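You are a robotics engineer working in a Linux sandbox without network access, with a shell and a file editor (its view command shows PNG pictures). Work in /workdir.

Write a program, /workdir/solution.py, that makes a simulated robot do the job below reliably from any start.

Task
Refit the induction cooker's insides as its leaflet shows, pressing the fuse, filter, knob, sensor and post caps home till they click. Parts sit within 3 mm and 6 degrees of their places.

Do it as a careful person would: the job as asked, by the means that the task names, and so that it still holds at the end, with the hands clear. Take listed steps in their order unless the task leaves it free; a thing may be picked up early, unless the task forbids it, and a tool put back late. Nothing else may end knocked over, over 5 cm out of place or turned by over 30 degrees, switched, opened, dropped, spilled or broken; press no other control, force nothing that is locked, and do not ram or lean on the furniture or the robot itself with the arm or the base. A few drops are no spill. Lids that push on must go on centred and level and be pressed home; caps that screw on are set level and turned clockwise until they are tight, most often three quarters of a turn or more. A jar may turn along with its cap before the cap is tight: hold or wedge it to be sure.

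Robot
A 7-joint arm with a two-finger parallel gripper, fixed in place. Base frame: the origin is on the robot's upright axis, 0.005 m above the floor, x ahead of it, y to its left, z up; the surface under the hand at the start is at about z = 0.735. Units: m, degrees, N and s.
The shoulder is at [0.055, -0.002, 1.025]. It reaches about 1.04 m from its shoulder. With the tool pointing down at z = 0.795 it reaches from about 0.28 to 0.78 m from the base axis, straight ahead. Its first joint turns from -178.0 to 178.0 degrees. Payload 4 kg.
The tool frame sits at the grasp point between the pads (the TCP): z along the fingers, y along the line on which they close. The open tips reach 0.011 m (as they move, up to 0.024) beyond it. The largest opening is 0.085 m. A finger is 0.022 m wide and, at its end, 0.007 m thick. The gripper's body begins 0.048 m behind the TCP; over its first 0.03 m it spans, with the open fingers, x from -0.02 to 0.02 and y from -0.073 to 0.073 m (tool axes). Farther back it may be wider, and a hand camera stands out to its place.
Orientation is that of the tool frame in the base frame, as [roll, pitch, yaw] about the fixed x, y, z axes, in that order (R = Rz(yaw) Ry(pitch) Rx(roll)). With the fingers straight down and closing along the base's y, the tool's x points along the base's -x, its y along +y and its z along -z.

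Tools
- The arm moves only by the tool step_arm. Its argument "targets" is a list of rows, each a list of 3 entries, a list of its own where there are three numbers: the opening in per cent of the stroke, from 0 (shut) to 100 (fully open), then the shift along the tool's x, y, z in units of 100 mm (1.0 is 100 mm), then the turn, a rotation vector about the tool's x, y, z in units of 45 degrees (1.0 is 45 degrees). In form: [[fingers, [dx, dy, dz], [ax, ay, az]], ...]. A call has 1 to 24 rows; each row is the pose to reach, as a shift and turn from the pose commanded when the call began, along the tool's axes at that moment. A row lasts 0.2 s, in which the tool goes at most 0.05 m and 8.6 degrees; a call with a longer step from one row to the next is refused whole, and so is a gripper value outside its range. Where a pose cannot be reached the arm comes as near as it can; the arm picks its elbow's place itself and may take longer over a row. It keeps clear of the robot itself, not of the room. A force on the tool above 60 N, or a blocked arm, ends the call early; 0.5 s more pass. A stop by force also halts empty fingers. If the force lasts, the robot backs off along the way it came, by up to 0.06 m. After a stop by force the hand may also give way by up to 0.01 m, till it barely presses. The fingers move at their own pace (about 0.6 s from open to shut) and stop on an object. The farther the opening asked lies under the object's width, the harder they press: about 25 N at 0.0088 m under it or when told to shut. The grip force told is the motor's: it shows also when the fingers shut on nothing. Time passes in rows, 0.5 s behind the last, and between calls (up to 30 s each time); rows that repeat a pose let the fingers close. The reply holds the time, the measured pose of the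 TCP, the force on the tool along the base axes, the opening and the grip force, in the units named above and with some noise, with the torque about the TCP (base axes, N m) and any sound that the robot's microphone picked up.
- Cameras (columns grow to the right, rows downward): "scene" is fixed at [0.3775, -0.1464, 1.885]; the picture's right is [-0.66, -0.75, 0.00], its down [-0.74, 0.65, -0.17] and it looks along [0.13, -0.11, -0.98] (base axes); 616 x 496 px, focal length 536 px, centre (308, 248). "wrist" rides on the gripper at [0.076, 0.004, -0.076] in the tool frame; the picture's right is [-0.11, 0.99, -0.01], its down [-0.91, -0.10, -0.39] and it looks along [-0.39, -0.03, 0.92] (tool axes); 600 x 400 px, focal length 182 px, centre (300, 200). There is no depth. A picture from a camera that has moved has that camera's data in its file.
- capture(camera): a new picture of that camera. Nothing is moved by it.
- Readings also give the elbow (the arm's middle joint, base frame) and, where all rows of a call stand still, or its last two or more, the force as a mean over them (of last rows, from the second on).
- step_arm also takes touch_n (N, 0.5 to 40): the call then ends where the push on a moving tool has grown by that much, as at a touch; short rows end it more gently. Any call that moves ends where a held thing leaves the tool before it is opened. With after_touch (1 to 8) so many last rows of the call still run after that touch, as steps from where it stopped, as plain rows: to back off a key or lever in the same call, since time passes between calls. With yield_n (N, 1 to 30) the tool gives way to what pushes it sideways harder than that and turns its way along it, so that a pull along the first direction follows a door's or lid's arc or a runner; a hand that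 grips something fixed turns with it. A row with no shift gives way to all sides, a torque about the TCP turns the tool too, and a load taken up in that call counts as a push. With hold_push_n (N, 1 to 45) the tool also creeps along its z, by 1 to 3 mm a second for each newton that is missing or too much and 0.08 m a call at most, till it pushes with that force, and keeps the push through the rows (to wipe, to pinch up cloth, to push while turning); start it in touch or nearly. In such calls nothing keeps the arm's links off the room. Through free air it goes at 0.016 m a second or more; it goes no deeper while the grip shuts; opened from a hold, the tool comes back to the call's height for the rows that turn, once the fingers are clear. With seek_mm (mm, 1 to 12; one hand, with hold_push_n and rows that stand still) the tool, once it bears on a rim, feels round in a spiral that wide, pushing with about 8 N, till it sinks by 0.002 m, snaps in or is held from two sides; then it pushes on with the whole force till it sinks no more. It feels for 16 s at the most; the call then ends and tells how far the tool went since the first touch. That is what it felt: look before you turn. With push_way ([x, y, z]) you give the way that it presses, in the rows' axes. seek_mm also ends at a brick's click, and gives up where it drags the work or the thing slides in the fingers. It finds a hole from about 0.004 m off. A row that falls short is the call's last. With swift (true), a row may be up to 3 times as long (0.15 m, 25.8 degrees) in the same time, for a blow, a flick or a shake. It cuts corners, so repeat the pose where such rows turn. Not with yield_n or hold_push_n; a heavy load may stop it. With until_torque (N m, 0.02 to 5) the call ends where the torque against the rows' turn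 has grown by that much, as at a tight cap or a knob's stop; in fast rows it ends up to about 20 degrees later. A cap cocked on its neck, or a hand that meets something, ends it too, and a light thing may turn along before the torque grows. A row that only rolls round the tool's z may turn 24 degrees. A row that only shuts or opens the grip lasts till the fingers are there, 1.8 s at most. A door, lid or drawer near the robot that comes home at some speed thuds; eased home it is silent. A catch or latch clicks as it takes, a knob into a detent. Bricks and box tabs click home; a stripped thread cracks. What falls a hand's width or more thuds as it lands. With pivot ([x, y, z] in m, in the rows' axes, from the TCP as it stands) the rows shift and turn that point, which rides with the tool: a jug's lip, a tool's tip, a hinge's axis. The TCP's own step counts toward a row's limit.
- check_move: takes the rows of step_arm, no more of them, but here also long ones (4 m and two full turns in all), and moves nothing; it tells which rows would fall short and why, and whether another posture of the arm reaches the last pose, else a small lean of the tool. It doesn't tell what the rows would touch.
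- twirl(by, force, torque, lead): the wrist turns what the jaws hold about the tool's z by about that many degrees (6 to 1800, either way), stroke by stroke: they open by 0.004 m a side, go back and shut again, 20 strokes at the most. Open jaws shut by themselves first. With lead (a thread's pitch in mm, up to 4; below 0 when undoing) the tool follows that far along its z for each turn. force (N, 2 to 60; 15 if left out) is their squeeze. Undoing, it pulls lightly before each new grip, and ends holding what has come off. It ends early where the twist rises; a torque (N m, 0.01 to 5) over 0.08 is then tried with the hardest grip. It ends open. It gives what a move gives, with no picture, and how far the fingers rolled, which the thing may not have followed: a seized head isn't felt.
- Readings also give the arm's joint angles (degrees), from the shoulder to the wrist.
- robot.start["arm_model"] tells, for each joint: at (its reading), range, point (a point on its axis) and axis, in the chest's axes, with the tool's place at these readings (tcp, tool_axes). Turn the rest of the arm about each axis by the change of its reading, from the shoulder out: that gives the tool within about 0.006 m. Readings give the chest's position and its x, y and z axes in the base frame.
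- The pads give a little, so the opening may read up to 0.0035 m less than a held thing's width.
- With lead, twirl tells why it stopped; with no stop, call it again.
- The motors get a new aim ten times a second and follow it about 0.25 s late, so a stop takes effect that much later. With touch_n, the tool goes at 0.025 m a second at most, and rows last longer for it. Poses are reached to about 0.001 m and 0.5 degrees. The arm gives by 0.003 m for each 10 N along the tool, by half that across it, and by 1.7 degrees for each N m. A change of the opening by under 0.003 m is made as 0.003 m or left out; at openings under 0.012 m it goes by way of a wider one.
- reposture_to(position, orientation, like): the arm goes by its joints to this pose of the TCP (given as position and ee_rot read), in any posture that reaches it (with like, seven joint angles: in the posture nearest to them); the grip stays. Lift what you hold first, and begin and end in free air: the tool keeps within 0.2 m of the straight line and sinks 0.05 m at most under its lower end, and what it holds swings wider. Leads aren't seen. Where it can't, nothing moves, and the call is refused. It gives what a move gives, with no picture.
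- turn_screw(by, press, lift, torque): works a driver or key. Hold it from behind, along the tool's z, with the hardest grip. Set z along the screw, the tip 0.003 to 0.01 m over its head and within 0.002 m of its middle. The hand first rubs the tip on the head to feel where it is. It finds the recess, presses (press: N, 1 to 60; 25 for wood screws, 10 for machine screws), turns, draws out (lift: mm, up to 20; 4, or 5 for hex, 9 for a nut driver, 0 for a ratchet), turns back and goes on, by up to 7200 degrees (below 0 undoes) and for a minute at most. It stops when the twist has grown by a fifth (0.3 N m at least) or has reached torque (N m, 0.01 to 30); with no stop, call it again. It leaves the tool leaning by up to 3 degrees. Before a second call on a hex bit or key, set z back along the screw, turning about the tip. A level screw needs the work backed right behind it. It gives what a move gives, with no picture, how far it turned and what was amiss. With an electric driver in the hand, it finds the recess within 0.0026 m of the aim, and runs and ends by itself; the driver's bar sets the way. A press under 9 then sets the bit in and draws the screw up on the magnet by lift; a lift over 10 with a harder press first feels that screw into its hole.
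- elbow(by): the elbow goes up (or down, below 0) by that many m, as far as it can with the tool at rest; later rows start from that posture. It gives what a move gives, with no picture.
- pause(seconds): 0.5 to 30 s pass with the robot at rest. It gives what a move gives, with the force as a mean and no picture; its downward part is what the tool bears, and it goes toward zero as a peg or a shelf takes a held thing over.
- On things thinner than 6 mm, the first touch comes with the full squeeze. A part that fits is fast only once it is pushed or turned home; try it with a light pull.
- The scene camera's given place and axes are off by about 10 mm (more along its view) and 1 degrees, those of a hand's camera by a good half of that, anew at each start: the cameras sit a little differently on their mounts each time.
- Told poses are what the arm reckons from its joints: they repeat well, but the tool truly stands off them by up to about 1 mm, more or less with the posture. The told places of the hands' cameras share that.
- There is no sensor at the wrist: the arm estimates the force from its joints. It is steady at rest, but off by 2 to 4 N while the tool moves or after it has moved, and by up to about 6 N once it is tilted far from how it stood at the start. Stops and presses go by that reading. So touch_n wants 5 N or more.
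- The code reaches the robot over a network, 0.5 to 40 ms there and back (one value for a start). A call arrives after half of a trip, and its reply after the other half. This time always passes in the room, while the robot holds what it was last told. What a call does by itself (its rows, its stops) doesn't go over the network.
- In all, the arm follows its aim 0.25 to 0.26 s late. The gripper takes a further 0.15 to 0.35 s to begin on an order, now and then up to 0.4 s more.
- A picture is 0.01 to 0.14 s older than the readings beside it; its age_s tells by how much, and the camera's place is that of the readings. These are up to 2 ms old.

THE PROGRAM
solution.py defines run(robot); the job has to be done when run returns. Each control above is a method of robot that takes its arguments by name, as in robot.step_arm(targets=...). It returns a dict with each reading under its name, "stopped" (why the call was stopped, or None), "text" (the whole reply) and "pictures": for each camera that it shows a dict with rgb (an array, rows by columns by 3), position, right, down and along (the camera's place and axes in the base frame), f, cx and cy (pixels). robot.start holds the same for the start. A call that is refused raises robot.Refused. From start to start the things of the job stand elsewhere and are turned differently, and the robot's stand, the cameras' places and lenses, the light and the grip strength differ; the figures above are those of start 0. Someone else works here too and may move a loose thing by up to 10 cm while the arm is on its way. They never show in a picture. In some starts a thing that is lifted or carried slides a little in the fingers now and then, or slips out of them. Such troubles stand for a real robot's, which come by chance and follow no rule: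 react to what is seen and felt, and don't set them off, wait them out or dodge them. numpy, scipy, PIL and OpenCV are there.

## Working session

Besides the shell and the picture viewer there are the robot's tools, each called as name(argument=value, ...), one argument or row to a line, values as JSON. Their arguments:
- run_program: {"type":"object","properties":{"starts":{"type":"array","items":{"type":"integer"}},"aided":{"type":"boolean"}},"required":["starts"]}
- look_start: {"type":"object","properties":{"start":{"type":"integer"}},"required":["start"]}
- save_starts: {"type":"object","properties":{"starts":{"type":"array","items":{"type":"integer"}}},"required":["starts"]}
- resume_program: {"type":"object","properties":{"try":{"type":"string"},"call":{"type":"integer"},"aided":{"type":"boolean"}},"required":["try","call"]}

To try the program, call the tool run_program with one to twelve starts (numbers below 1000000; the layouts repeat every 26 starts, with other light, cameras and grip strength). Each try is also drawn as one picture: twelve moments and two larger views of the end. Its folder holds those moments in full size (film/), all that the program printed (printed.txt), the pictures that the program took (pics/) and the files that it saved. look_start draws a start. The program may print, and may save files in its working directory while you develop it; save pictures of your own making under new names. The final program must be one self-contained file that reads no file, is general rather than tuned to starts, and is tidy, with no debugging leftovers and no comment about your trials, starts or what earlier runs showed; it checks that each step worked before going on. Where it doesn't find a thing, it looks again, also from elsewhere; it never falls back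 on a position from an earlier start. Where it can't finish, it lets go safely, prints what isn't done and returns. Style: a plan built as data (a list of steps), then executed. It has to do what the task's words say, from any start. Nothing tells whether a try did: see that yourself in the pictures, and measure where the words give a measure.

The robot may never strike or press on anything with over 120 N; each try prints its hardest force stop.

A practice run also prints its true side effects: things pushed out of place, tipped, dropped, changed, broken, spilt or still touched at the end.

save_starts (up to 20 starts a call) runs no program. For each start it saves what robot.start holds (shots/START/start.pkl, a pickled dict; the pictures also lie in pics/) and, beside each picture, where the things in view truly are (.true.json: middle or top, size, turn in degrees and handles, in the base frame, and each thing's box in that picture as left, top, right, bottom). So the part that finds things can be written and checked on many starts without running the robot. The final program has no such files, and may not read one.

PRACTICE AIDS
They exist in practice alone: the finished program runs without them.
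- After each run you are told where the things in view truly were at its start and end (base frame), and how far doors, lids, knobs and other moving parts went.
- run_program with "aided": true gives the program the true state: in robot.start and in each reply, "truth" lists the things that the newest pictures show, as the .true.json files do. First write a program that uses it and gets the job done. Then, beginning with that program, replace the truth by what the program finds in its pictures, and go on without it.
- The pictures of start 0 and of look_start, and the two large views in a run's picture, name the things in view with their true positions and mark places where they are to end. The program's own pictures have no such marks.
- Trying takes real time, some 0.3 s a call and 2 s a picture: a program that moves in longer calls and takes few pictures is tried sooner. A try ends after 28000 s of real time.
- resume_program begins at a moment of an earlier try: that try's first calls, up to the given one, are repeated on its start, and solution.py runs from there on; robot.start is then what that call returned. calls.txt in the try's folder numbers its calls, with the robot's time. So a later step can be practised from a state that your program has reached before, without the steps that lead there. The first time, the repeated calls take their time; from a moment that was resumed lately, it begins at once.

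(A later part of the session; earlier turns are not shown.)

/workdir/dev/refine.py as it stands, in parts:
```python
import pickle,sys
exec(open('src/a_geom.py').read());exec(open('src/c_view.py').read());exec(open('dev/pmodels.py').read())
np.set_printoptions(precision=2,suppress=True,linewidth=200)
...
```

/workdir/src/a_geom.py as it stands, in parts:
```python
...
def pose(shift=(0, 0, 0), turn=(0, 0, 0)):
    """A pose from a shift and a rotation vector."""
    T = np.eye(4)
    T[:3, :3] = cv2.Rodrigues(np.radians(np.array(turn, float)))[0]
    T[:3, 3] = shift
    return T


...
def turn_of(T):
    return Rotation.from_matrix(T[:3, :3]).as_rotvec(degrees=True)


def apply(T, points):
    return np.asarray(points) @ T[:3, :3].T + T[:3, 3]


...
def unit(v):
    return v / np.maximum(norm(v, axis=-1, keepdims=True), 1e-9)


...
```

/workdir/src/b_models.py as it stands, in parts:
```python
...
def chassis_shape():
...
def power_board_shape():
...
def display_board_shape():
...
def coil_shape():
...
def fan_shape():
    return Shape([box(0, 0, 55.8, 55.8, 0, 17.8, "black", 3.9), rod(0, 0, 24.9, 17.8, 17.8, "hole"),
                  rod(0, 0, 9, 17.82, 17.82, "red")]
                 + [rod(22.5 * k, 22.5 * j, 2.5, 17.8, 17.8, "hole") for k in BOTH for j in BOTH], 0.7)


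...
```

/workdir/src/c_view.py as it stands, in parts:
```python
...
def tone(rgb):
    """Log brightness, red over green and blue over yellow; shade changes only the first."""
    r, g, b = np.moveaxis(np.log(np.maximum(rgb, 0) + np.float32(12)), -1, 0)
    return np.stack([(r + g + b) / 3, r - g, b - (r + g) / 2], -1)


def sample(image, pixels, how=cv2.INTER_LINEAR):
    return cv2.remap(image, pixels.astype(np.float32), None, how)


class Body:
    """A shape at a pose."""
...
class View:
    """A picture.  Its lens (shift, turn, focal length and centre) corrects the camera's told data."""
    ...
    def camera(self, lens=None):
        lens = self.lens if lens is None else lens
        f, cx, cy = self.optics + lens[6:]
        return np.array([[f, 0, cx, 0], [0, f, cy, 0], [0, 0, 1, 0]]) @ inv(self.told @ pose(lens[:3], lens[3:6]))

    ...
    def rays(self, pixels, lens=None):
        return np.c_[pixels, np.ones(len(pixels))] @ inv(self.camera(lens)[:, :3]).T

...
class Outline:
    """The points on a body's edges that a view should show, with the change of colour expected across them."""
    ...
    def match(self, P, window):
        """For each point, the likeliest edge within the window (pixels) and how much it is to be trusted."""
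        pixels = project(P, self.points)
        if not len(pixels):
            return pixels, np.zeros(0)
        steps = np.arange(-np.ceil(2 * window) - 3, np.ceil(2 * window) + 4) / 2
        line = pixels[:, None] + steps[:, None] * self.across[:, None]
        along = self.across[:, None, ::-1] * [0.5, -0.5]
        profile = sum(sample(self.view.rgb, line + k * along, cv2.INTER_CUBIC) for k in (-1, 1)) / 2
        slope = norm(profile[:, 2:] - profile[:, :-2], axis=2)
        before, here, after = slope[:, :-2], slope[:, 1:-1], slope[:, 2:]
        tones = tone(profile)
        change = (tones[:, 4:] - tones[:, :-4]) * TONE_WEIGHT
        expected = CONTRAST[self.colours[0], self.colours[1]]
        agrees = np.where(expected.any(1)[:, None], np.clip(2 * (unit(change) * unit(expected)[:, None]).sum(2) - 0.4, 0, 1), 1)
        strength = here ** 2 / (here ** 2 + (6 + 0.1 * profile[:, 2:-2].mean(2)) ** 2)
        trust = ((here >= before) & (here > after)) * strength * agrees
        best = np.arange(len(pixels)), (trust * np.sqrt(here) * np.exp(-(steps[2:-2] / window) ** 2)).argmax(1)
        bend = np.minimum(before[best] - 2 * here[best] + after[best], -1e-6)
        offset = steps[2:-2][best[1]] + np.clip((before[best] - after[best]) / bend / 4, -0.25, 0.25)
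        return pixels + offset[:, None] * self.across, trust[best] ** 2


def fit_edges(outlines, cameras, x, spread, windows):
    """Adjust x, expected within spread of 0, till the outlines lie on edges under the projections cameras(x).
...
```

```bash
cd /workdir; ls runs; cut -c1-250 runs/006*/printed.txt; df -h . | tail -1
```

```text
003_start18
004_start0
005_start18
006_start20
006_start21
006_start7
home [-0.28 -0.12  0.1 ] [ 0.2 -0.  -0. ] [-44.5, 16.3, 1.1, 90.1, -0.6, 73.5, 0.7] None [1.0, 0.4, 0.5] 8.0
100 0.0853 0.0; 75 0.0641 0.0; 50 0.0423 0.0; 30 0.0252 0.3; 15 0.0133 0.0; 0 0.0 66.9;  [-0.4 -0.3 11. ] [-0.1   0.1  -0.14] [-62.3, 52.0, -9.0, 77.7, 9.0, 50.9, 83.9] stopped in row 17: the force on the tool changed by as much as was asked; the com
time_s: 78.1
position: [0.3686, -0.4823, 0.778]
ee_rot: [179.9, -0.1, 32.8]
wrist_force: [0.2, 1.3, 2.5]
moment: [-0.01, 0.12, -0.13]
gripper_width: 0.0
finger_force: 66.8
joint angles: [-62.3, 52.0, -9.0, 77.7, 9.0, 50.9, 83.9]
elbow: [0.209, -0.296, 1.2849]
joints allow a turn about the tool's z of: [300.0, -120.0]
chest position: [0.0, 0.0001, 1.0246]
chest axes: [[1.0, 0.0, 0.0], [0.0, 1.0, 0.0], [0.0, 0.0, 1.0]]
stopped in row 17: the force on the tool changed by as much as was asked; the commanded pose now lies on the row's line, as far along as the tool got
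[0.3687, -0.4824, 0.7781] [0.4, 0.9, 1.7] 0.746
lift [-0.1 -0.2 -0.3] [0. 0. 0.] [-62.5, 50.3, -9.2, 77.1, 8.8, 53.2, 84.1] None [1.4, 0.4, -0.2] 80.2
home [ 0.12 -0.42  0.  ] [-0.1 -0.2  0.3] [-46.6, 16.6, -2.0, 89.8, 0.7, 73.8, -0.8] None [-0.6, -1.1, 0.6] 7.3
100 0.0853 0.1; 75 0.0645 0.1; 50 0.0424 0.0; 30 0.0251 0.2; 15 0.0132 0.0; 0 0.0 69.7;  [-0.1 -0.1 11.2] [ 0.1  -0.   -0.09] [-65.5, 62.1, -25.4, 61.2, 25.4, 61.8, 75.7] stopped in row 18: the force on the tool changed by as much as was asked; the c
time_s: 77.9
position: [0.4239, -0.5141, 0.7682]
ee_rot: [-179.9, 0.0, 35.4]
wrist_force: [-0.1, -0.3, 1.5]
moment: [0.04, -0.05, 0.14]
gripper_width: 0.0
finger_force: 69.9
joint angles: [-65.5, 62.1, -25.4, 61.2, 25.4, 61.8, 75.7]
elbow: [0.208, -0.3401, 1.2242]
joints allow a turn about the tool's z of: [290.0, -110.0]
chest position: [0.0001, -0.0002, 1.0248]
chest axes: [[1.0, 0.0, 0.0], [0.0, 1.0, 0.0], [0.0, 0.0, 1.0]]
stopped in row 18: the force on the tool changed by as much as was asked; the commanded pose now lies on the row's line, as far along as the tool got
[0.424, -0.5143, 0.7682] [0.0, -0.5, 1.1] 0.736
lift [-0.2  0.6  0. ] [0. 0. 0.] [-65.6, 60.5, -25.7, 60.8, 24.8, 63.8, 76.1] None [-0.1, -0.4, 0.4] 80.1
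home [0.52 0.38 0.4 ] [ 0.   0.1 -0.1] [-46.9, 16.4, -2.4, 90.1, 0.7, 73.5, -0.5] None [4.8, 1.7, -0.7] 4.9
100 0.085 0.1; 75 0.0644 0.1; 50 0.0425 0.0; 30 0.0254 0.1; 15 0.0133 0.1; 0 0.0 62.4;  [-0.4 -0.7 10.6] [ 0.1  -0.1  -0.03] [-72.4, 50.1, -28.1, 90.1, 29.5, 47.4, 66.7] stopped in row 17: the force on the tool changed by as much as was asked; the co
time_s: 78.0
position: [0.3506, -0.4277, 0.7766]
ee_rot: [-179.9, 0.1, 34.3]
wrist_force: [4.5, 1.1, 0.8]
moment: [-0.1, 0.76, 0.1]
gripper_width: 0.0
finger_force: 62.4
joint angles: [-72.4, 50.1, -28.1, 90.1, 29.5, 47.4, 66.7]
elbow: [0.151, -0.3082, 1.297]
joints allow a turn about the tool's z of: [310.0, -130.0]
chest position: [0.0001, 0.0001, 1.0249]
chest axes: [[1.0, 0.0, 0.0], [0.0, 1.0, 0.0], [0.0, 0.0, 1.0]]
stopped in row 17: the force on the tool changed by as much as was asked; the commanded pose now lies on the row's line, as far along as the tool got
[0.3507, -0.4278, 0.7766] [4.9, 0.9, 0.2] 0.745
lift [-0.2  0.2  0.2] [0. 0. 0.] [-72.9, 48.2, -29.0, 89.6, 28.4, 49.7, 67.5] None [3.2, 0.9, -0.8] 80.2
/dev/vda        252G  1.8G   80G   3% /
```

```bash
cd /workdir; export OMP_NUM_THREADS=1; python3 - <<'E'
s=open('src/c_view.py').read()
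s=s.replace('''def sample(image''','''TONE_WEIGHT = np.array([0.5, 1, 1])
CONTRAST = np.array([[(tone(np.array(a)) - tone(np.array(b))) * TONE_WEIGHT if a and b else np.zeros(3)
                      for b in COLOURS.values()] for a in COLOURS.values()])
EDGE_NOISE = 0.5


def sample(image''',1)
open('src/c_view.py','w').write(s)
E
cat > dev/cal1.py <<'E'
import pickle,sys
for f in('a_geom','b_models','c_view'): exec(open(f'src/{f}.py').read())
np.set_printoptions(precision=2,suppress=True,linewidth=200)
def match_views(views):
    sift=cv2.SIFT_create(1500,contrastThreshold=.02,enable_precise_upscale=True);F=[]
    mask=cv2.erode((np.max([v.rgb.max(2) for v in views],0)>90).astype(np.uint8),np.ones((9,9)))
    for v in views:
        k,d=sift.detectAndCompute(v.rgb.mean(2).astype(np.uint8),mask);F.append((np.array([a.pt for a in k]),np.sqrt(d/d.sum(1,keepdims=True))))
    out=[]
    for i,j in itertools.combinations(range(len(views)),2):
        a,b=views[i],views[j];N=unit(np.cross(a.rays(F[i][0]),b.eye-a.eye))
        s=F[i][1]@F[j][1].T*(abs(N@unit(b.rays(F[j][0])).T)<.1);m=s.argmax(1);ss=np.sort(s,1)
        g=(ss[:,-1]>.9)&(1-ss[:,-1]<.55*(1-ss[:,-2]))&(norm(F[i][0]-F[j][0][m],axis=1)>5)
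        if norm(b.eye-a.eye)>25: out.append((a,F[i][0][g],b,F[j][0][m[g]]))
    return out
SH={'cooker chassis':chassis_shape(),'power board':power_board_shape(),'display board':display_board_shape(),'induction coil':coil_shape(),'cooling fan':fan_shape()}
for d in sys.argv[1:]:
    st,L=pickle.load(open(d+'/log.pkl','rb'));lens=np.zeros(9)
    V=[View(l['pictures']['wrist'],lens) for l in L if l['tag'] in('cal','cooker chassis')]
    M=match_views(V)
    def res(x):
        l=np.r_[x,np.zeros(9-len(x))];r=[]
        for a,u,b,w in M:
            t=unit(apply(b.told,l[:3])-apply(a.told,l[:3]));p,q=unit(a.rays(u,l)),unit(b.rays(w,l))
            r.append(180*(np.cross(p,q)@t)/np.hypot(norm(np.cross(p,t),axis=1),norm(np.cross(q,t),axis=1)))
        return np.r_[np.hstack(r),x/np.array([6,6,8,.7,.7,.7,2,1,1])[:len(x)]*.2]
    for n in(6,9):
        x=np.zeros(n)
        for fs in(3,1,.25): x=least_squares(res,x,loss='cauchy',f_scale=fs).x
        print(d,'sift',sum(len(m[1]) for m in M),x,np.median(abs(res(x))))
    lens[:]=x;T=st['truth'];S=(T[0]['size'][0]+T[0]['size'][1])/.52;Z=T[0]['foot_top_z'][0]*1000
    B=[Body(SH[o['name']],at(o['centre'][0]*1000,o['centre'][1]*1000,Z,o['yaw'])@at(y=12*S*('coil' in o['name'])),S) for o in T if o['name'] in SH]
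    B0=[b.pose for b in B]
    for win in([4,3,2],[2,1.5,1],[1,1]):
        O=[(k,Outline(b,v,[o for o in B if o is not b])) for k,b in enumerate(B) for v in V if norm(v.eye-b.middle)<380]
        def fr(x): return [Body(b.shape,b.pose@at(*x[10+4*k:14+4*k]),b.scale+x[9]/100) for k,b in enumerate(B)]
        def cams(x): F=fr(x);return [o.view.camera(x[:9])@F[k].frame for k,o in O]
        x,cov,sup=fit_edges([o for k,o in O],cams,np.r_[lens,np.zeros(1+4*len(B))],[6,6,8,.7,.7,.7,3,3,3,5]+[9]*4*len(B),win);lens[:]=x[:9];B=fr(x)
    print('  edge',lens,np.sqrt(np.diag(cov))[:10],'%.4f %.4f'%(B[0].scale,S),np.hstack(sup).mean());print('  ',*[b.pose[:3,3]-p[:3,3] for b,p in zip(B,B0)])
    pickle.dump((lens,B[0].scale,B[0].pose),open(d+'/lens.pkl','wb'))
E
time python3 dev/cal1.py runs/005* runs/006*; python3 - <<'E'
import pickle,cv2,numpy as np
st,L=pickle.load(open('runs/006_start7/log.pkl','rb'))
I=[cv2.resize((255*(l['pictures']['wrist']['rgb'][170:,100:500,::-1]/255)**.6).astype(np.uint8),None,fx=1.5,fy=1.5,interpolation=2) for l in L if l['tag']=='hand']
st,L=pickle.load(open('runs/006_start21/log.pkl','rb'))
S=[l['pictures']['scene']['rgb'][:,:600,::-1] for l in L if 'scene' in l['pictures']]
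cv2.imwrite('v/a.png',np.vstack([np.hstack(I[:3]),np.hstack(I[3:]),np.hstack(S)]))
E
```

```text
runs/005_start18 sift 846 [ 1.73  0.22 -9.52 -0.4  -0.14  0.22] 1.7980999122360473
runs/005_start18 sift 846 [  1.76  -0.18 -10.78  -0.45  -0.18   0.24   1.    -0.18  -0.28] 1.778064301290749
  edge [ 1.75 -0.84 -9.25 -0.65 -0.11  0.17  0.77 -0.    0.76] [0.04 0.1  0.16 0.02 0.01 0.01 0.07 0.03 0.07 0.08] 1.0446 1.0519 0.6884796286129071
   [ 0.53  0.11 -0.35] [0. 0. 0.] [0. 0. 0.] [0. 0. 0.] [ 1.7   1.54 -0.53]
runs/006_start20 sift 845 [ 0.37  5.58 -5.77  1.3   0.42 -0.03] 1.8120533780166024
runs/006_start20 sift 845 [-0.    3.99 -3.45  0.48  0.06 -0.16 -2.13 -1.98  2.13] 1.5840473264896455
  edge [ 4.44 -1.24 -7.04 -0.11 -0.08 -0.43  0.63  0.07  0.51] [0.03 0.06 0.09 0.01 0.01 0.01 0.04 0.02 0.04 0.05] 1.0308 1.0365 0.6596983117475055
   [-0.5   0.26 -0.17] [-1.15 -0.53 -0.04] [0. 0. 0.] [-0.05 -1.47  0.8 ] [0. 0. 0.]
runs/006_start21 sift 896 [ 1.24 -1.15  9.34 -0.43  0.55 -0.06] 2.2425273800539114
runs/006_start21 sift 896 [ 1.02 -1.32  4.04 -0.06  0.38  0.22  1.75 -0.41 -2.36] 2.0847397287378433
  edge [ 3.14  0.07 10.51 -0.25  0.11  0.27  0.65  0.09  0.88] [0.03 0.06 0.09 0.01 0.01 0.01 0.06 0.03 0.06 0.05] 1.0240 1.0288 0.609214066929465
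   [-1.92  0.34  0.47] [0. 0. 0.] [-1.77 -0.4   0.31] [-1.37  0.55  0.84] [0. 0. 0.]
runs/006_start7 sift 974 [ 7.56 -0.05  8.29  0.41 -0.08 -0.13] 1.2760038819752832
runs/006_start7 sift 974 [ 1.83 -0.9   5.3   0.45  0.44 -0.4   1.69 -2.9  -1.31] 1.5613997834631643
  edge [ 8.02  0.36  8.45  0.35 -0.21 -0.02 -0.07  0.12  0.55] [0.03 0.05 0.09 0.01 0.01 0.01 0.06 0.03 0.05 0.05] 0.9944 0.9923 0.6400478141135248
   [ 0.23 -1.09 -0.29] [ 1.94 -0.52  0.38] [0. 0. 0.] [ 0.9   0.05 -0.07] [0. 0. 0.]
real	0m25.838s
user	0m25.935s
sys	0m0.557s
```

View /workdir/v/a.png

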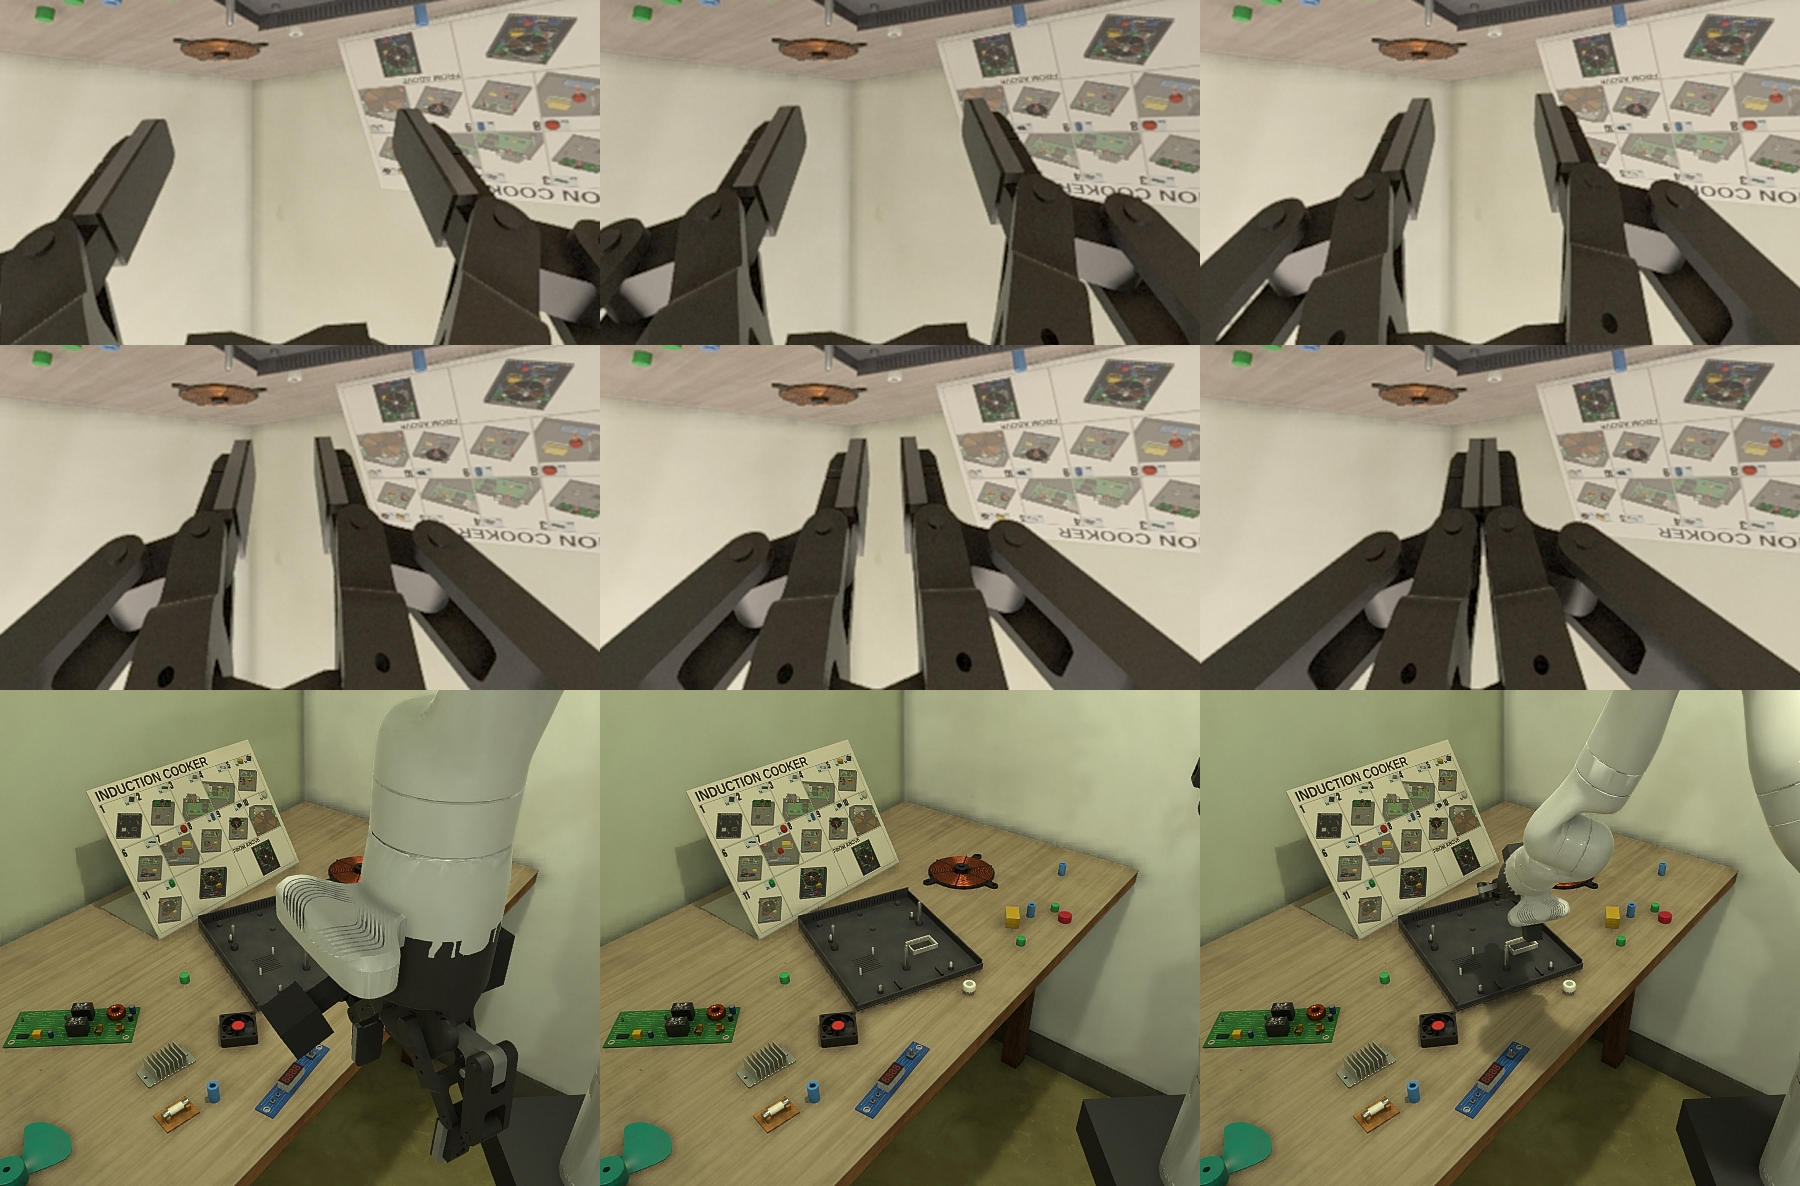

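```bash
cd /workdir; export OMP_NUM_THREADS=1; cat > dev/cal2.py <<'E'
import pickle,sys
for f in('a_geom','b_models','c_view'): exec(open(f'src/{f}.py').read())
np.set_printoptions(precision=2,suppress=True,linewidth=200)
SH=chassis_shape()
for d in sys.argv[1:]:
    st,L=pickle.load(open(d+'/log.pkl','rb'));lens,S1,P=pickle.load(open(d+'/lens.pkl','rb'))
    T=st['truth'];S=(T[0]['size'][0]+T[0]['size'][1])/.52
    V=[View(l['pictures']['wrist'],lens.copy()) for l in L if l['tag'] in('cal','cooker chassis')];n=len(V);b=Body(SH,P,S)
    for sp in(3,1e-3):
      x=np.r_[lens[6:],np.tile(lens[:6],n)]
      for win in([2,1.5,1],[1,1,1],[1,1]):
        O=[Outline(b,v) for v in V];ls=lambda x:[np.r_[x[3+6*i:9+6*i],x[:3]] for i in range(n)]
        x,cov,sup=fit_edges(O,lambda x:[v.camera(l)@b.frame for v,l in zip(V,ls(x))],x,[sp]*3+[30]*6*n,win)
        for v,l in zip(V,ls(x)): v.lens=l
      print(d,x[:3],np.sqrt(np.diag(cov))[:3],np.hstack(sup).mean())
    C=[inv(P)@v.told@pose(v.lens[:3],v.lens[3:6]) for v in V]
    def res(y):
        E=[(P@at(*y[6:10])@c,v.told@pose(y[:3],y[3:6])) for c,v in zip(C,V)]
        return np.array([np.r_[a[:3,3]-b[:3,3],turn_of(a@inv(b))*5] for a,b in E]).ravel()
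    y=least_squares(res,np.zeros(10)).x;print(y);print((res(y).reshape(-1,6)/[1,1,1,5,5,5]).T)
    pickle.dump(np.r_[y[:6],0,0,0],open(d+'/lens2.pkl','wb'))
E
time python3 dev/cal2.py runs/005* runs/006*
```

```text
runs/005_start18 [0.83 0.06 0.96] [0.08 0.03 0.1 ] 0.7351391861509361
runs/005_start18 [0. 0. 0.] [0. 0. 0.] 0.7323920836830564
[  2.04  -0.2  -10.15  -0.45  -0.18   0.21   0.09   0.04   0.4   -0.06]
[[ 0.07  0.06 -0.17  0.05 -0.13  0.15  0.06 -0.1   0.08 -0.07]
 [-0.09  0.   -0.01 -0.11  0.18  0.29 -0.24  0.08 -0.27  0.15]
 [ 0.01 -0.06 -0.01 -0.05 -0.2  -0.01 -0.09  0.08  0.02  0.31]
 [ 0.02 -0.    0.01 -0.05 -0.05 -0.06  0.03  0.02 -0.   -0.07]
 [ 0.   -0.02  0.    0.01  0.01 -0.03  0.04 -0.02  0.01  0.06]
 [-0.02 -0.02 -0.   -0.02  0.   -0.01 -0.01  0.05 -0.01  0.01]]
runs/006_start20 [ 1.24 -0.02  1.12] [0.09 0.04 0.09] 0.7099574244216661
runs/006_start20 [0. 0. 0.] [0. 0. 0.] 0.7064476267352235
[ 4.37 -1.08 -7.05  0.06 -0.07 -0.44  0.31  0.59 -0.21 -0.04]
[[ 0.4  -0.25 -0.02 -0.11  0.3  -0.46 -0.01 -0.01  0.39 -0.23]
 [ 0.33 -0.12 -0.26 -0.06  0.29 -0.25  0.1   0.32 -0.26 -0.09]
 [-0.32 -0.07 -0.17  0.21  0.35 -0.07 -0.07  0.17  0.01 -0.05]
 [-0.19 -0.02 -0.05 -0.12 -0.03 -0.06 -0.14 -0.14  0.03 -0.17]
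 [-0.01 -0.   -0.08  0.    0.01 -0.16 -0.1  -0.02 -0.05 -0.1 ]
 [ 0.02  0.04 -0.02 -0.05  0.01  0.05  0.02  0.   -0.03 -0.  ]]
runs/006_start21 [0.95 0.01 1.34] [0.09 0.04 0.09] 0.6770091872112567
runs/006_start21 [-0. -0.  0.] [0. 0. 0.] 0.6732438949916315
[ 3.32 -0.15 11.35  0.01  0.04  0.3  -0.76  0.87 -0.79 -0.05]
[[-0.67  0.2   0.25  0.16 -0.2  -0.18 -0.14  0.01  0.37  0.2 ]
 [-0.04  0.2  -0.24 -0.17 -0.14  0.29  0.03  0.16  0.19 -0.27]
 [-0.34 -0.34 -0.24 -0.01  0.02  0.27  0.    0.09  0.34  0.21]
 [-0.07 -0.18 -0.02 -0.12 -0.02 -0.07  0.03 -0.14  0.03 -0.06]
 [-0.4  -0.05 -0.26 -0.14 -0.2  -0.25 -0.32 -0.18 -0.22 -0.2 ]
 [ 0.02 -0.02 -0.   -0.04 -0.01  0.01  0.08 -0.01  0.04 -0.04]]
runs/006_start7 [1.38 0.05 1.61] [0.1  0.04 0.09] 0.6831163037040634
runs/006_start7 [ 0. -0.  0.] [0. 0. 0.] 0.677176001793969
[ 7.91 -0.68  9.56  0.4  -0.21 -0.08 -0.19 -0.23 -0.91  0.06]
[[-0.33  0.26 -0.22  0.18 -0.01 -0.19  0.03  0.21 -0.12  0.19]
 [-0.14  0.07 -0.08 -0.07  0.34 -0.04 -0.24  0.25 -0.   -0.09]
 [ 0.05  0.09 -0.22 -0.07 -0.17 -0.15  0.05 -0.    0.16  0.26]
 [ 0.07  0.12  0.08  0.    0.12  0.07  0.11  0.    0.11 -0.02]
 [-0.08  0.05 -0.05  0.07  0.03 -0.02 -0.11  0.06  0.03  0.03]
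 [-0.02 -0.02 -0.02 -0.07 -0.    0.01  0.05  0.03  0.05  0.02]]
real	0m8.932s
user	0m8.713s
sys	0m0.204s
```

```bash
cd /workdir; export OMP_NUM_THREADS=1; python3 - <<'E'
s=open('src/c_view.py').read()
s=s.replace("slope = norm(profile[:, 2:] - profile[:, :-2], axis=2)","light = np.maximum(profile, 0) ** 2 / (2 * np.maximum(profile.mean((1, 2), keepdims=True), 20))\n        slope = norm(light[:, 2:] - light[:, :-2], axis=2)")
open('/tmp/c_view.py','w').write(s)
t=open('dev/cal2.py').read().replace("np.set_print","exec(open('/tmp/c_view.py').read())\nnp.set_print").replace(";print((res(y).reshape(-1,6)/[1,1,1,5,5,5]).T)","").replace("lens2.pkl","lens3.pkl")
open('/tmp/cal2.py','w').write(t)
E
python3 /tmp/cal2.py runs/005* runs/006*; python3 - <<'E'
import pickle,numpy as np
np.set_printoptions(linewidth=200)
for d in ('006_start7','006_start20','006_start21'):
    st,L=pickle.load(open(f'/workdir/runs/{d}/log.pkl','rb'))
    im=[l for l in L if l['tag']=='hand'][0]['pictures']['wrist']['rgb'][:,:,1]
    print(d)
    for r in (300,301,302,303):
        row=im[r].astype(int);k=300+np.argmax(row[300:-2]-row[302:]);print(row[k-5:k+8])
E
```

```text
runs/005_start18 [ 0.17  0.02 -0.02] [0.08 0.04 0.1 ] 0.720430605352477
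runs/005_start18 [ 0.  0. -0.] [0. 0. 0.] 0.7202071109765222
[  2.11  -0.02 -10.27  -0.45  -0.2    0.22   0.06  -0.03   0.7   -0.08]
runs/006_start20 [ 0.07  0.01 -0.05] [0.08 0.03 0.08] 0.7097576811475319
runs/006_start20 [ 0.  0. -0.] [0. 0. 0.] 0.7093336031084506
[ 4.13 -0.9  -7.31  0.05 -0.   -0.5   0.22  0.46  0.18  0.04]
runs/006_start21 [ 0.01 -0.02  0.08] [0.09 0.04 0.09] 0.6801315744832696
runs/006_start21 [-0. -0.  0.] [0. 0. 0.] 0.6798792312756586
[ 3.36  0.17 10.88 -0.02  0.03  0.3  -0.7   0.7  -0.13 -0.06]
runs/006_start7 [ 0.05 -0.06  0.29] [0.1  0.04 0.09] 0.6901866959932558
runs/006_start7 [-0. -0.  0.] [0. 0. 0.] 0.689675083425421
[ 7.99 -0.37  9.01  0.37 -0.22 -0.06 -0.14 -0.36 -0.2   0.03]
006_start7
[120 161 180 187 189 186 137  52  64 142 180 181 178]
[188 184 177 177 185 188 112  41  74 141 163  91  32]
[182 190 184 183 187 187 120  48  58 130 172  99  33]
[166  97  34  69 147 183 108  38  67 141 183 182 182]
006_start20
[175 174 172 173 181 190  88  15  17  24  28  35  23]
[175 174 172 174 184 175  73  11  18  20  22  26  31]
[174 174 173 172 176 184 120  40  17  22  22  21  21]
[174 174 174 173 180 189  91  20  21  23  22  22  22]
006_start21
[173 176 175 175 177 183 139  65  39  46  46  45  43]
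[176 177 173 173 180 181 100  41  43  45  45  43  46]
[176 176 175 173 176 183 134  63  44  46  47  46  46]
[180 179 179 178 182 155  74  40  46  47  45  45  46]
```

```bash
cd /workdir && ls -la . src dev runs v | head -120 && cat src/a_geom.py
```

```text
.:
total 44
drwxr-xr-x  9 agent agent 4096 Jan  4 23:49 .
drwxr-xr-x 22 root  root  4096 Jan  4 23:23 ..
drwxr-xr-x  2 agent agent 4096 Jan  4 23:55 dev
drwxr-xr-x  2 agent agent 4096 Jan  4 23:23 pics
drwxr-xr-x  8 agent agent 4096 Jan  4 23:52 runs
drwxr-xr-x 34 agent agent 4096 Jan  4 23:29 shots
-rw-r--r--  1 agent agent 4442 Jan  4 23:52 solution.py
drwxr-xr-x  2 agent agent 4096 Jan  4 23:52 src
drwxr-xr-x  3 agent agent 4096 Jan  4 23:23 start0
drwxr-xr-x  2 agent agent 4096 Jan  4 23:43 v

dev:
total 64
drwxr-xr-x 2 agent agent 4096 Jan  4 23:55 .
drwxr-xr-x 9 agent agent 4096 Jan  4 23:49 ..
-rw-r--r-- 1 agent agent 3418 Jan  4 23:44 ba.py
-rw-r--r-- 1 agent agent 2885 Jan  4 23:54 cal1.py
-rw-r--r-- 1 agent agent 1297 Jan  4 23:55 cal2.py
-rw-r--r-- 1 agent agent  969 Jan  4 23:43 crop.py
-rw-r--r-- 1 agent agent  903 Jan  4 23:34 leaf.py
-rw-r--r-- 1 agent agent 1378 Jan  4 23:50 leaf2.py
-rw-r--r-- 1 agent agent  829 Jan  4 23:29 mont.py
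-rw-r--r-- 1 agent agent 2066 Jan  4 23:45 ortho.py
-rw-r--r-- 1 agent agent 5089 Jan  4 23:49 pmodels.py
-rw-r--r-- 1 agent agent 3859 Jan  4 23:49 refine.py
-rw-r--r-- 1 agent agent  701 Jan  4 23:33 sheet.py
-rw-r--r-- 1 agent agent 1078 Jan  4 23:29 tab.py
-rw-r--r-- 1 agent agent 2872 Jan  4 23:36 xlib.py

runs:
total 32
drwxr-xr-x 8 agent agent 4096 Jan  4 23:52 .
drwxr-xr-x 9 agent agent 4096 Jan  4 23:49 ..
drwxr-xr-x 3 agent agent 4096 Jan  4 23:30 003_start18
drwxr-xr-x 4 agent agent 4096 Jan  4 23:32 004_start0
drwxr-xr-x 4 agent agent 4096 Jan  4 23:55 005_start18
drwxr-xr-x 4 agent agent 4096 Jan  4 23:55 006_start20
drwxr-xr-x 4 agent agent 4096 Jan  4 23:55 006_start21
drwxr-xr-x 4 agent agent 4096 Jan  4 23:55 006_start7

src:
total 32
drwxr-xr-x 2 agent agent 4096 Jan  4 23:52 .
drwxr-xr-x 9 agent agent 4096 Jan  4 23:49 ..
-rw-r--r-- 1 agent agent 6356 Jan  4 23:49 a_geom.py
-rw-r--r-- 1 agent agent 4936 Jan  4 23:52 b_models.py
-rw-r--r-- 1 agent agent 7913 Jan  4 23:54 c_view.py

v:
total 17260
drwxr-xr-x 2 agent agent    4096 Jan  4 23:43 .
drwxr-xr-x 9 agent agent    4096 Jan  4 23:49 ..
-rw-r--r-- 1 agent agent 2985165 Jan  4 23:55 a.png
-rw-r--r-- 1 agent agent 1272790 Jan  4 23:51 b.png
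-rw-r--r-- 1 agent agent  388741 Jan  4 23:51 c.png
-rw-r--r-- 1 agent agent 3643035 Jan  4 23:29 m0.png
-rw-r--r-- 1 agent agent 3592604 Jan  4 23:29 m1.png
-rw-r--r-- 1 agent agent 3662447 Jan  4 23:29 m2.png
-rw-r--r-- 1 agent agent 2108832 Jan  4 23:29 m3.png
"""Refit the insides of an induction cooker in the order of its leaflet.

Every part has a solid model that is fitted to the edges in the cameras' pictures: on the table, in the
fingers and in its seat.  The job is the list PLAN, which run() works through step by step.
Lengths are in mm, angles in degrees and forces in N; poses are 4x4 matrices.
"""
import itertools
from collections import namedtuple

import cv2
import numpy as np
from numpy.linalg import inv, norm
from scipy.optimize import least_squares
from scipy.spatial.transform import Rotation


class Trouble(Exception):
    """A step did not go as planned."""


# ---------------------------------------------------------------- poses

def pose(shift=(0, 0, 0), turn=(0, 0, 0)):
    """A pose from a shift and a rotation vector."""
    T = np.eye(4)
    T[:3, :3] = cv2.Rodrigues(np.radians(np.array(turn, float)))[0]
    T[:3, 3] = shift
    return T


def at(x=0, y=0, z=0, yaw=0):
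    return pose((x, y, z), (0, 0, yaw))


def turned(x=0, y=0, z=0):
    return pose(turn=(x, y, z))


def turn_of(T):
    return Rotation.from_matrix(T[:3, :3]).as_rotvec(degrees=True)


def apply(T, points):
    return np.asarray(points) @ T[:3, :3].T + T[:3, 3]


def shifted(T, by):
    return pose(by) @ T


def unit(v):
    return v / np.maximum(norm(v, axis=-1, keepdims=True), 1e-9)


def heading(v):
    return np.degrees(np.arctan2(v[1], v[0]))


def angle(u, v):
    return np.degrees(np.arccos(np.clip(np.dot(u, v), -1, 1)))


def wrap(a, period=360):
    return (a + period / 2) % period - period / 2


def project(P, points):
    """Pixels of points under a 3x4 projection; what lies behind the camera lands far outside."""
    q = apply(P, points)
    return q[..., :2] / np.maximum(q[..., 2:], 1e-3)


# ---------------------------------------------------------------- solid models

Solid = namedtuple("Solid", "bottom top colour")


def prism(outline, z0, z1, colour, top=None):
    """A convex solid over a counter-clockwise outline; with no height, it is a mark on a face."""
    rings = [np.c_[ring, np.full(len(outline), float(z))]
             for ring, z in ((outline, z0), (outline if top is None else top, z1))]
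    return Solid(*rings, colour)


def arc(x, y, r, first=0, last=345, n=24):
    a = np.radians(np.linspace(first, last, n))
    return np.c_[x + r * np.cos(a), y + r * np.sin(a)]


def box(x, y, length, width, z0, z1, colour, corner=0):
    signs = ((1, 1), (-1, 1), (-1, -1), (1, -1))
    outline = [arc(x + sx * (length / 2 - corner), y + sy * (width / 2 - corner), corner,
                   90 * k, 90 * k + 90, 4 if corner else 1) for k, (sx, sy) in enumerate(signs)]
    return prism(np.vstack(outline), z0, z1, colour)


def rod(x, y, r, z0, z1, colour, top_r=None, n=24):
    rings = [arc(x, y, radius * (1 + 3.3 / n ** 2), 0, 360 - 360 / n, n) for radius in (r, top_r or r)]
    return prism(rings[0], z0, z1, colour, rings[1])


def moved(T, *solids):
    return [Solid(apply(T, s.bottom), apply(T, s.top), s.colour) for s in solids]


class Shape:
    """A union of convex solids, with points sampled along its edges."""

    def __init__(self, solids, spacing=1.0):
        self.solids, self.spacing = solids, spacing
        self.planes, edges = [], []
        for bottom, top, _ in solids:
            up = unit(np.cross(bottom, np.roll(bottom, -1, 0)).sum(0))
            is_mark = np.allclose(bottom, top)
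            top = top + up * 0.02 * is_mark
            sides = unit(np.cross(np.roll(bottom, -1, 0) - bottom, top - bottom))
            self.planes.append(np.c_[np.vstack([sides, up, -up]),
                                     np.r_[(sides * bottom).sum(1), up @ top[0], -up @ bottom[0]]])
            for k in range(len(bottom)):
                edges.append((top[k - 1], top[k], up, up if is_mark else sides[k - 1]))
                if not is_mark:
                    edges += [(bottom[k - 1], bottom[k], -up, sides[k - 1]), (bottom[k], top[k], sides[k - 1], sides[k])]
        self.edges = np.array(edges)
        lengths = norm(self.edges[:, 1] - self.edges[:, 0], axis=1)
        along = np.interp(np.arange(spacing / 2, lengths.sum(), spacing), np.r_[0, lengths.cumsum()],
                          np.arange(len(lengths) + 1))
        self.along = along
        first, last, self.face_a, self.face_b = self.edges[np.minimum(along.astype(int), len(edges) - 1)].swapaxes(0, 1)
        self.points = first + (last - first) * (along % 1)[:, None]
        self.tangents = unit(last - first)
        self.creased = abs((self.face_a * self.face_b).sum(1) - 0.9) > 0.09999
        self.rank = np.arange(len(along)) * 0.618034 % 1
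        corners = [np.vstack(s[:2]) for s in solids]
        self.centres = np.array([c.mean(0) for c in corners])
        self.radii = np.array([norm(c - c.mean(0), axis=1).max() for c in corners])
        self.corners = np.vstack(corners)
        self.low, self.high = self.corners.min(0), self.corners.max(0)
        self.middle = (self.low + self.high) / 2

    def cast(self, eye, rays):
        """The first hit of each ray eye + t * ray: its t, the solid's number (-1: none) and the face's normal."""
        depth, solid, normal = np.full(len(rays), np.inf), np.full(len(rays), -1), np.zeros((len(rays), 3))
        to_centre = self.centres - eye
        near = (to_centre @ unit(rays).T) ** 2 > ((to_centre ** 2).sum(1) - self.radii ** 2)[:, None]
        for k in np.flatnonzero(near.any(1)):
            index, planes = np.flatnonzero(near[k]), self.planes[k]
            slope = rays[index] @ planes[:, :3].T + 1e-12
            t = (planes[:, 3] - planes[:, :3] @ eye) / slope
            entries = np.where(slope < 0, t, 0)
            enter = entries.max(1)
            hit = (enter < np.where(slope > 0, t, np.inf).min(1)) & (enter < depth[index])
            index = index[hit]
            depth[index], solid[index], normal[index] = enter[hit], k, planes[entries[hit].argmax(1), :3]
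        return depth, solid, normal

    def gap(self, points, limit):
        """How far the nearest of the points stays from the shape (below 0: inside), up to limit."""
        points = points[((points > self.low - limit) & (points < self.high + limit)).all(1)]
        if not len(points):
            return limit
        return min(limit, *((points @ p[:, :3].T - p[:, 3]).max(1).min() for p in self.planes))
```

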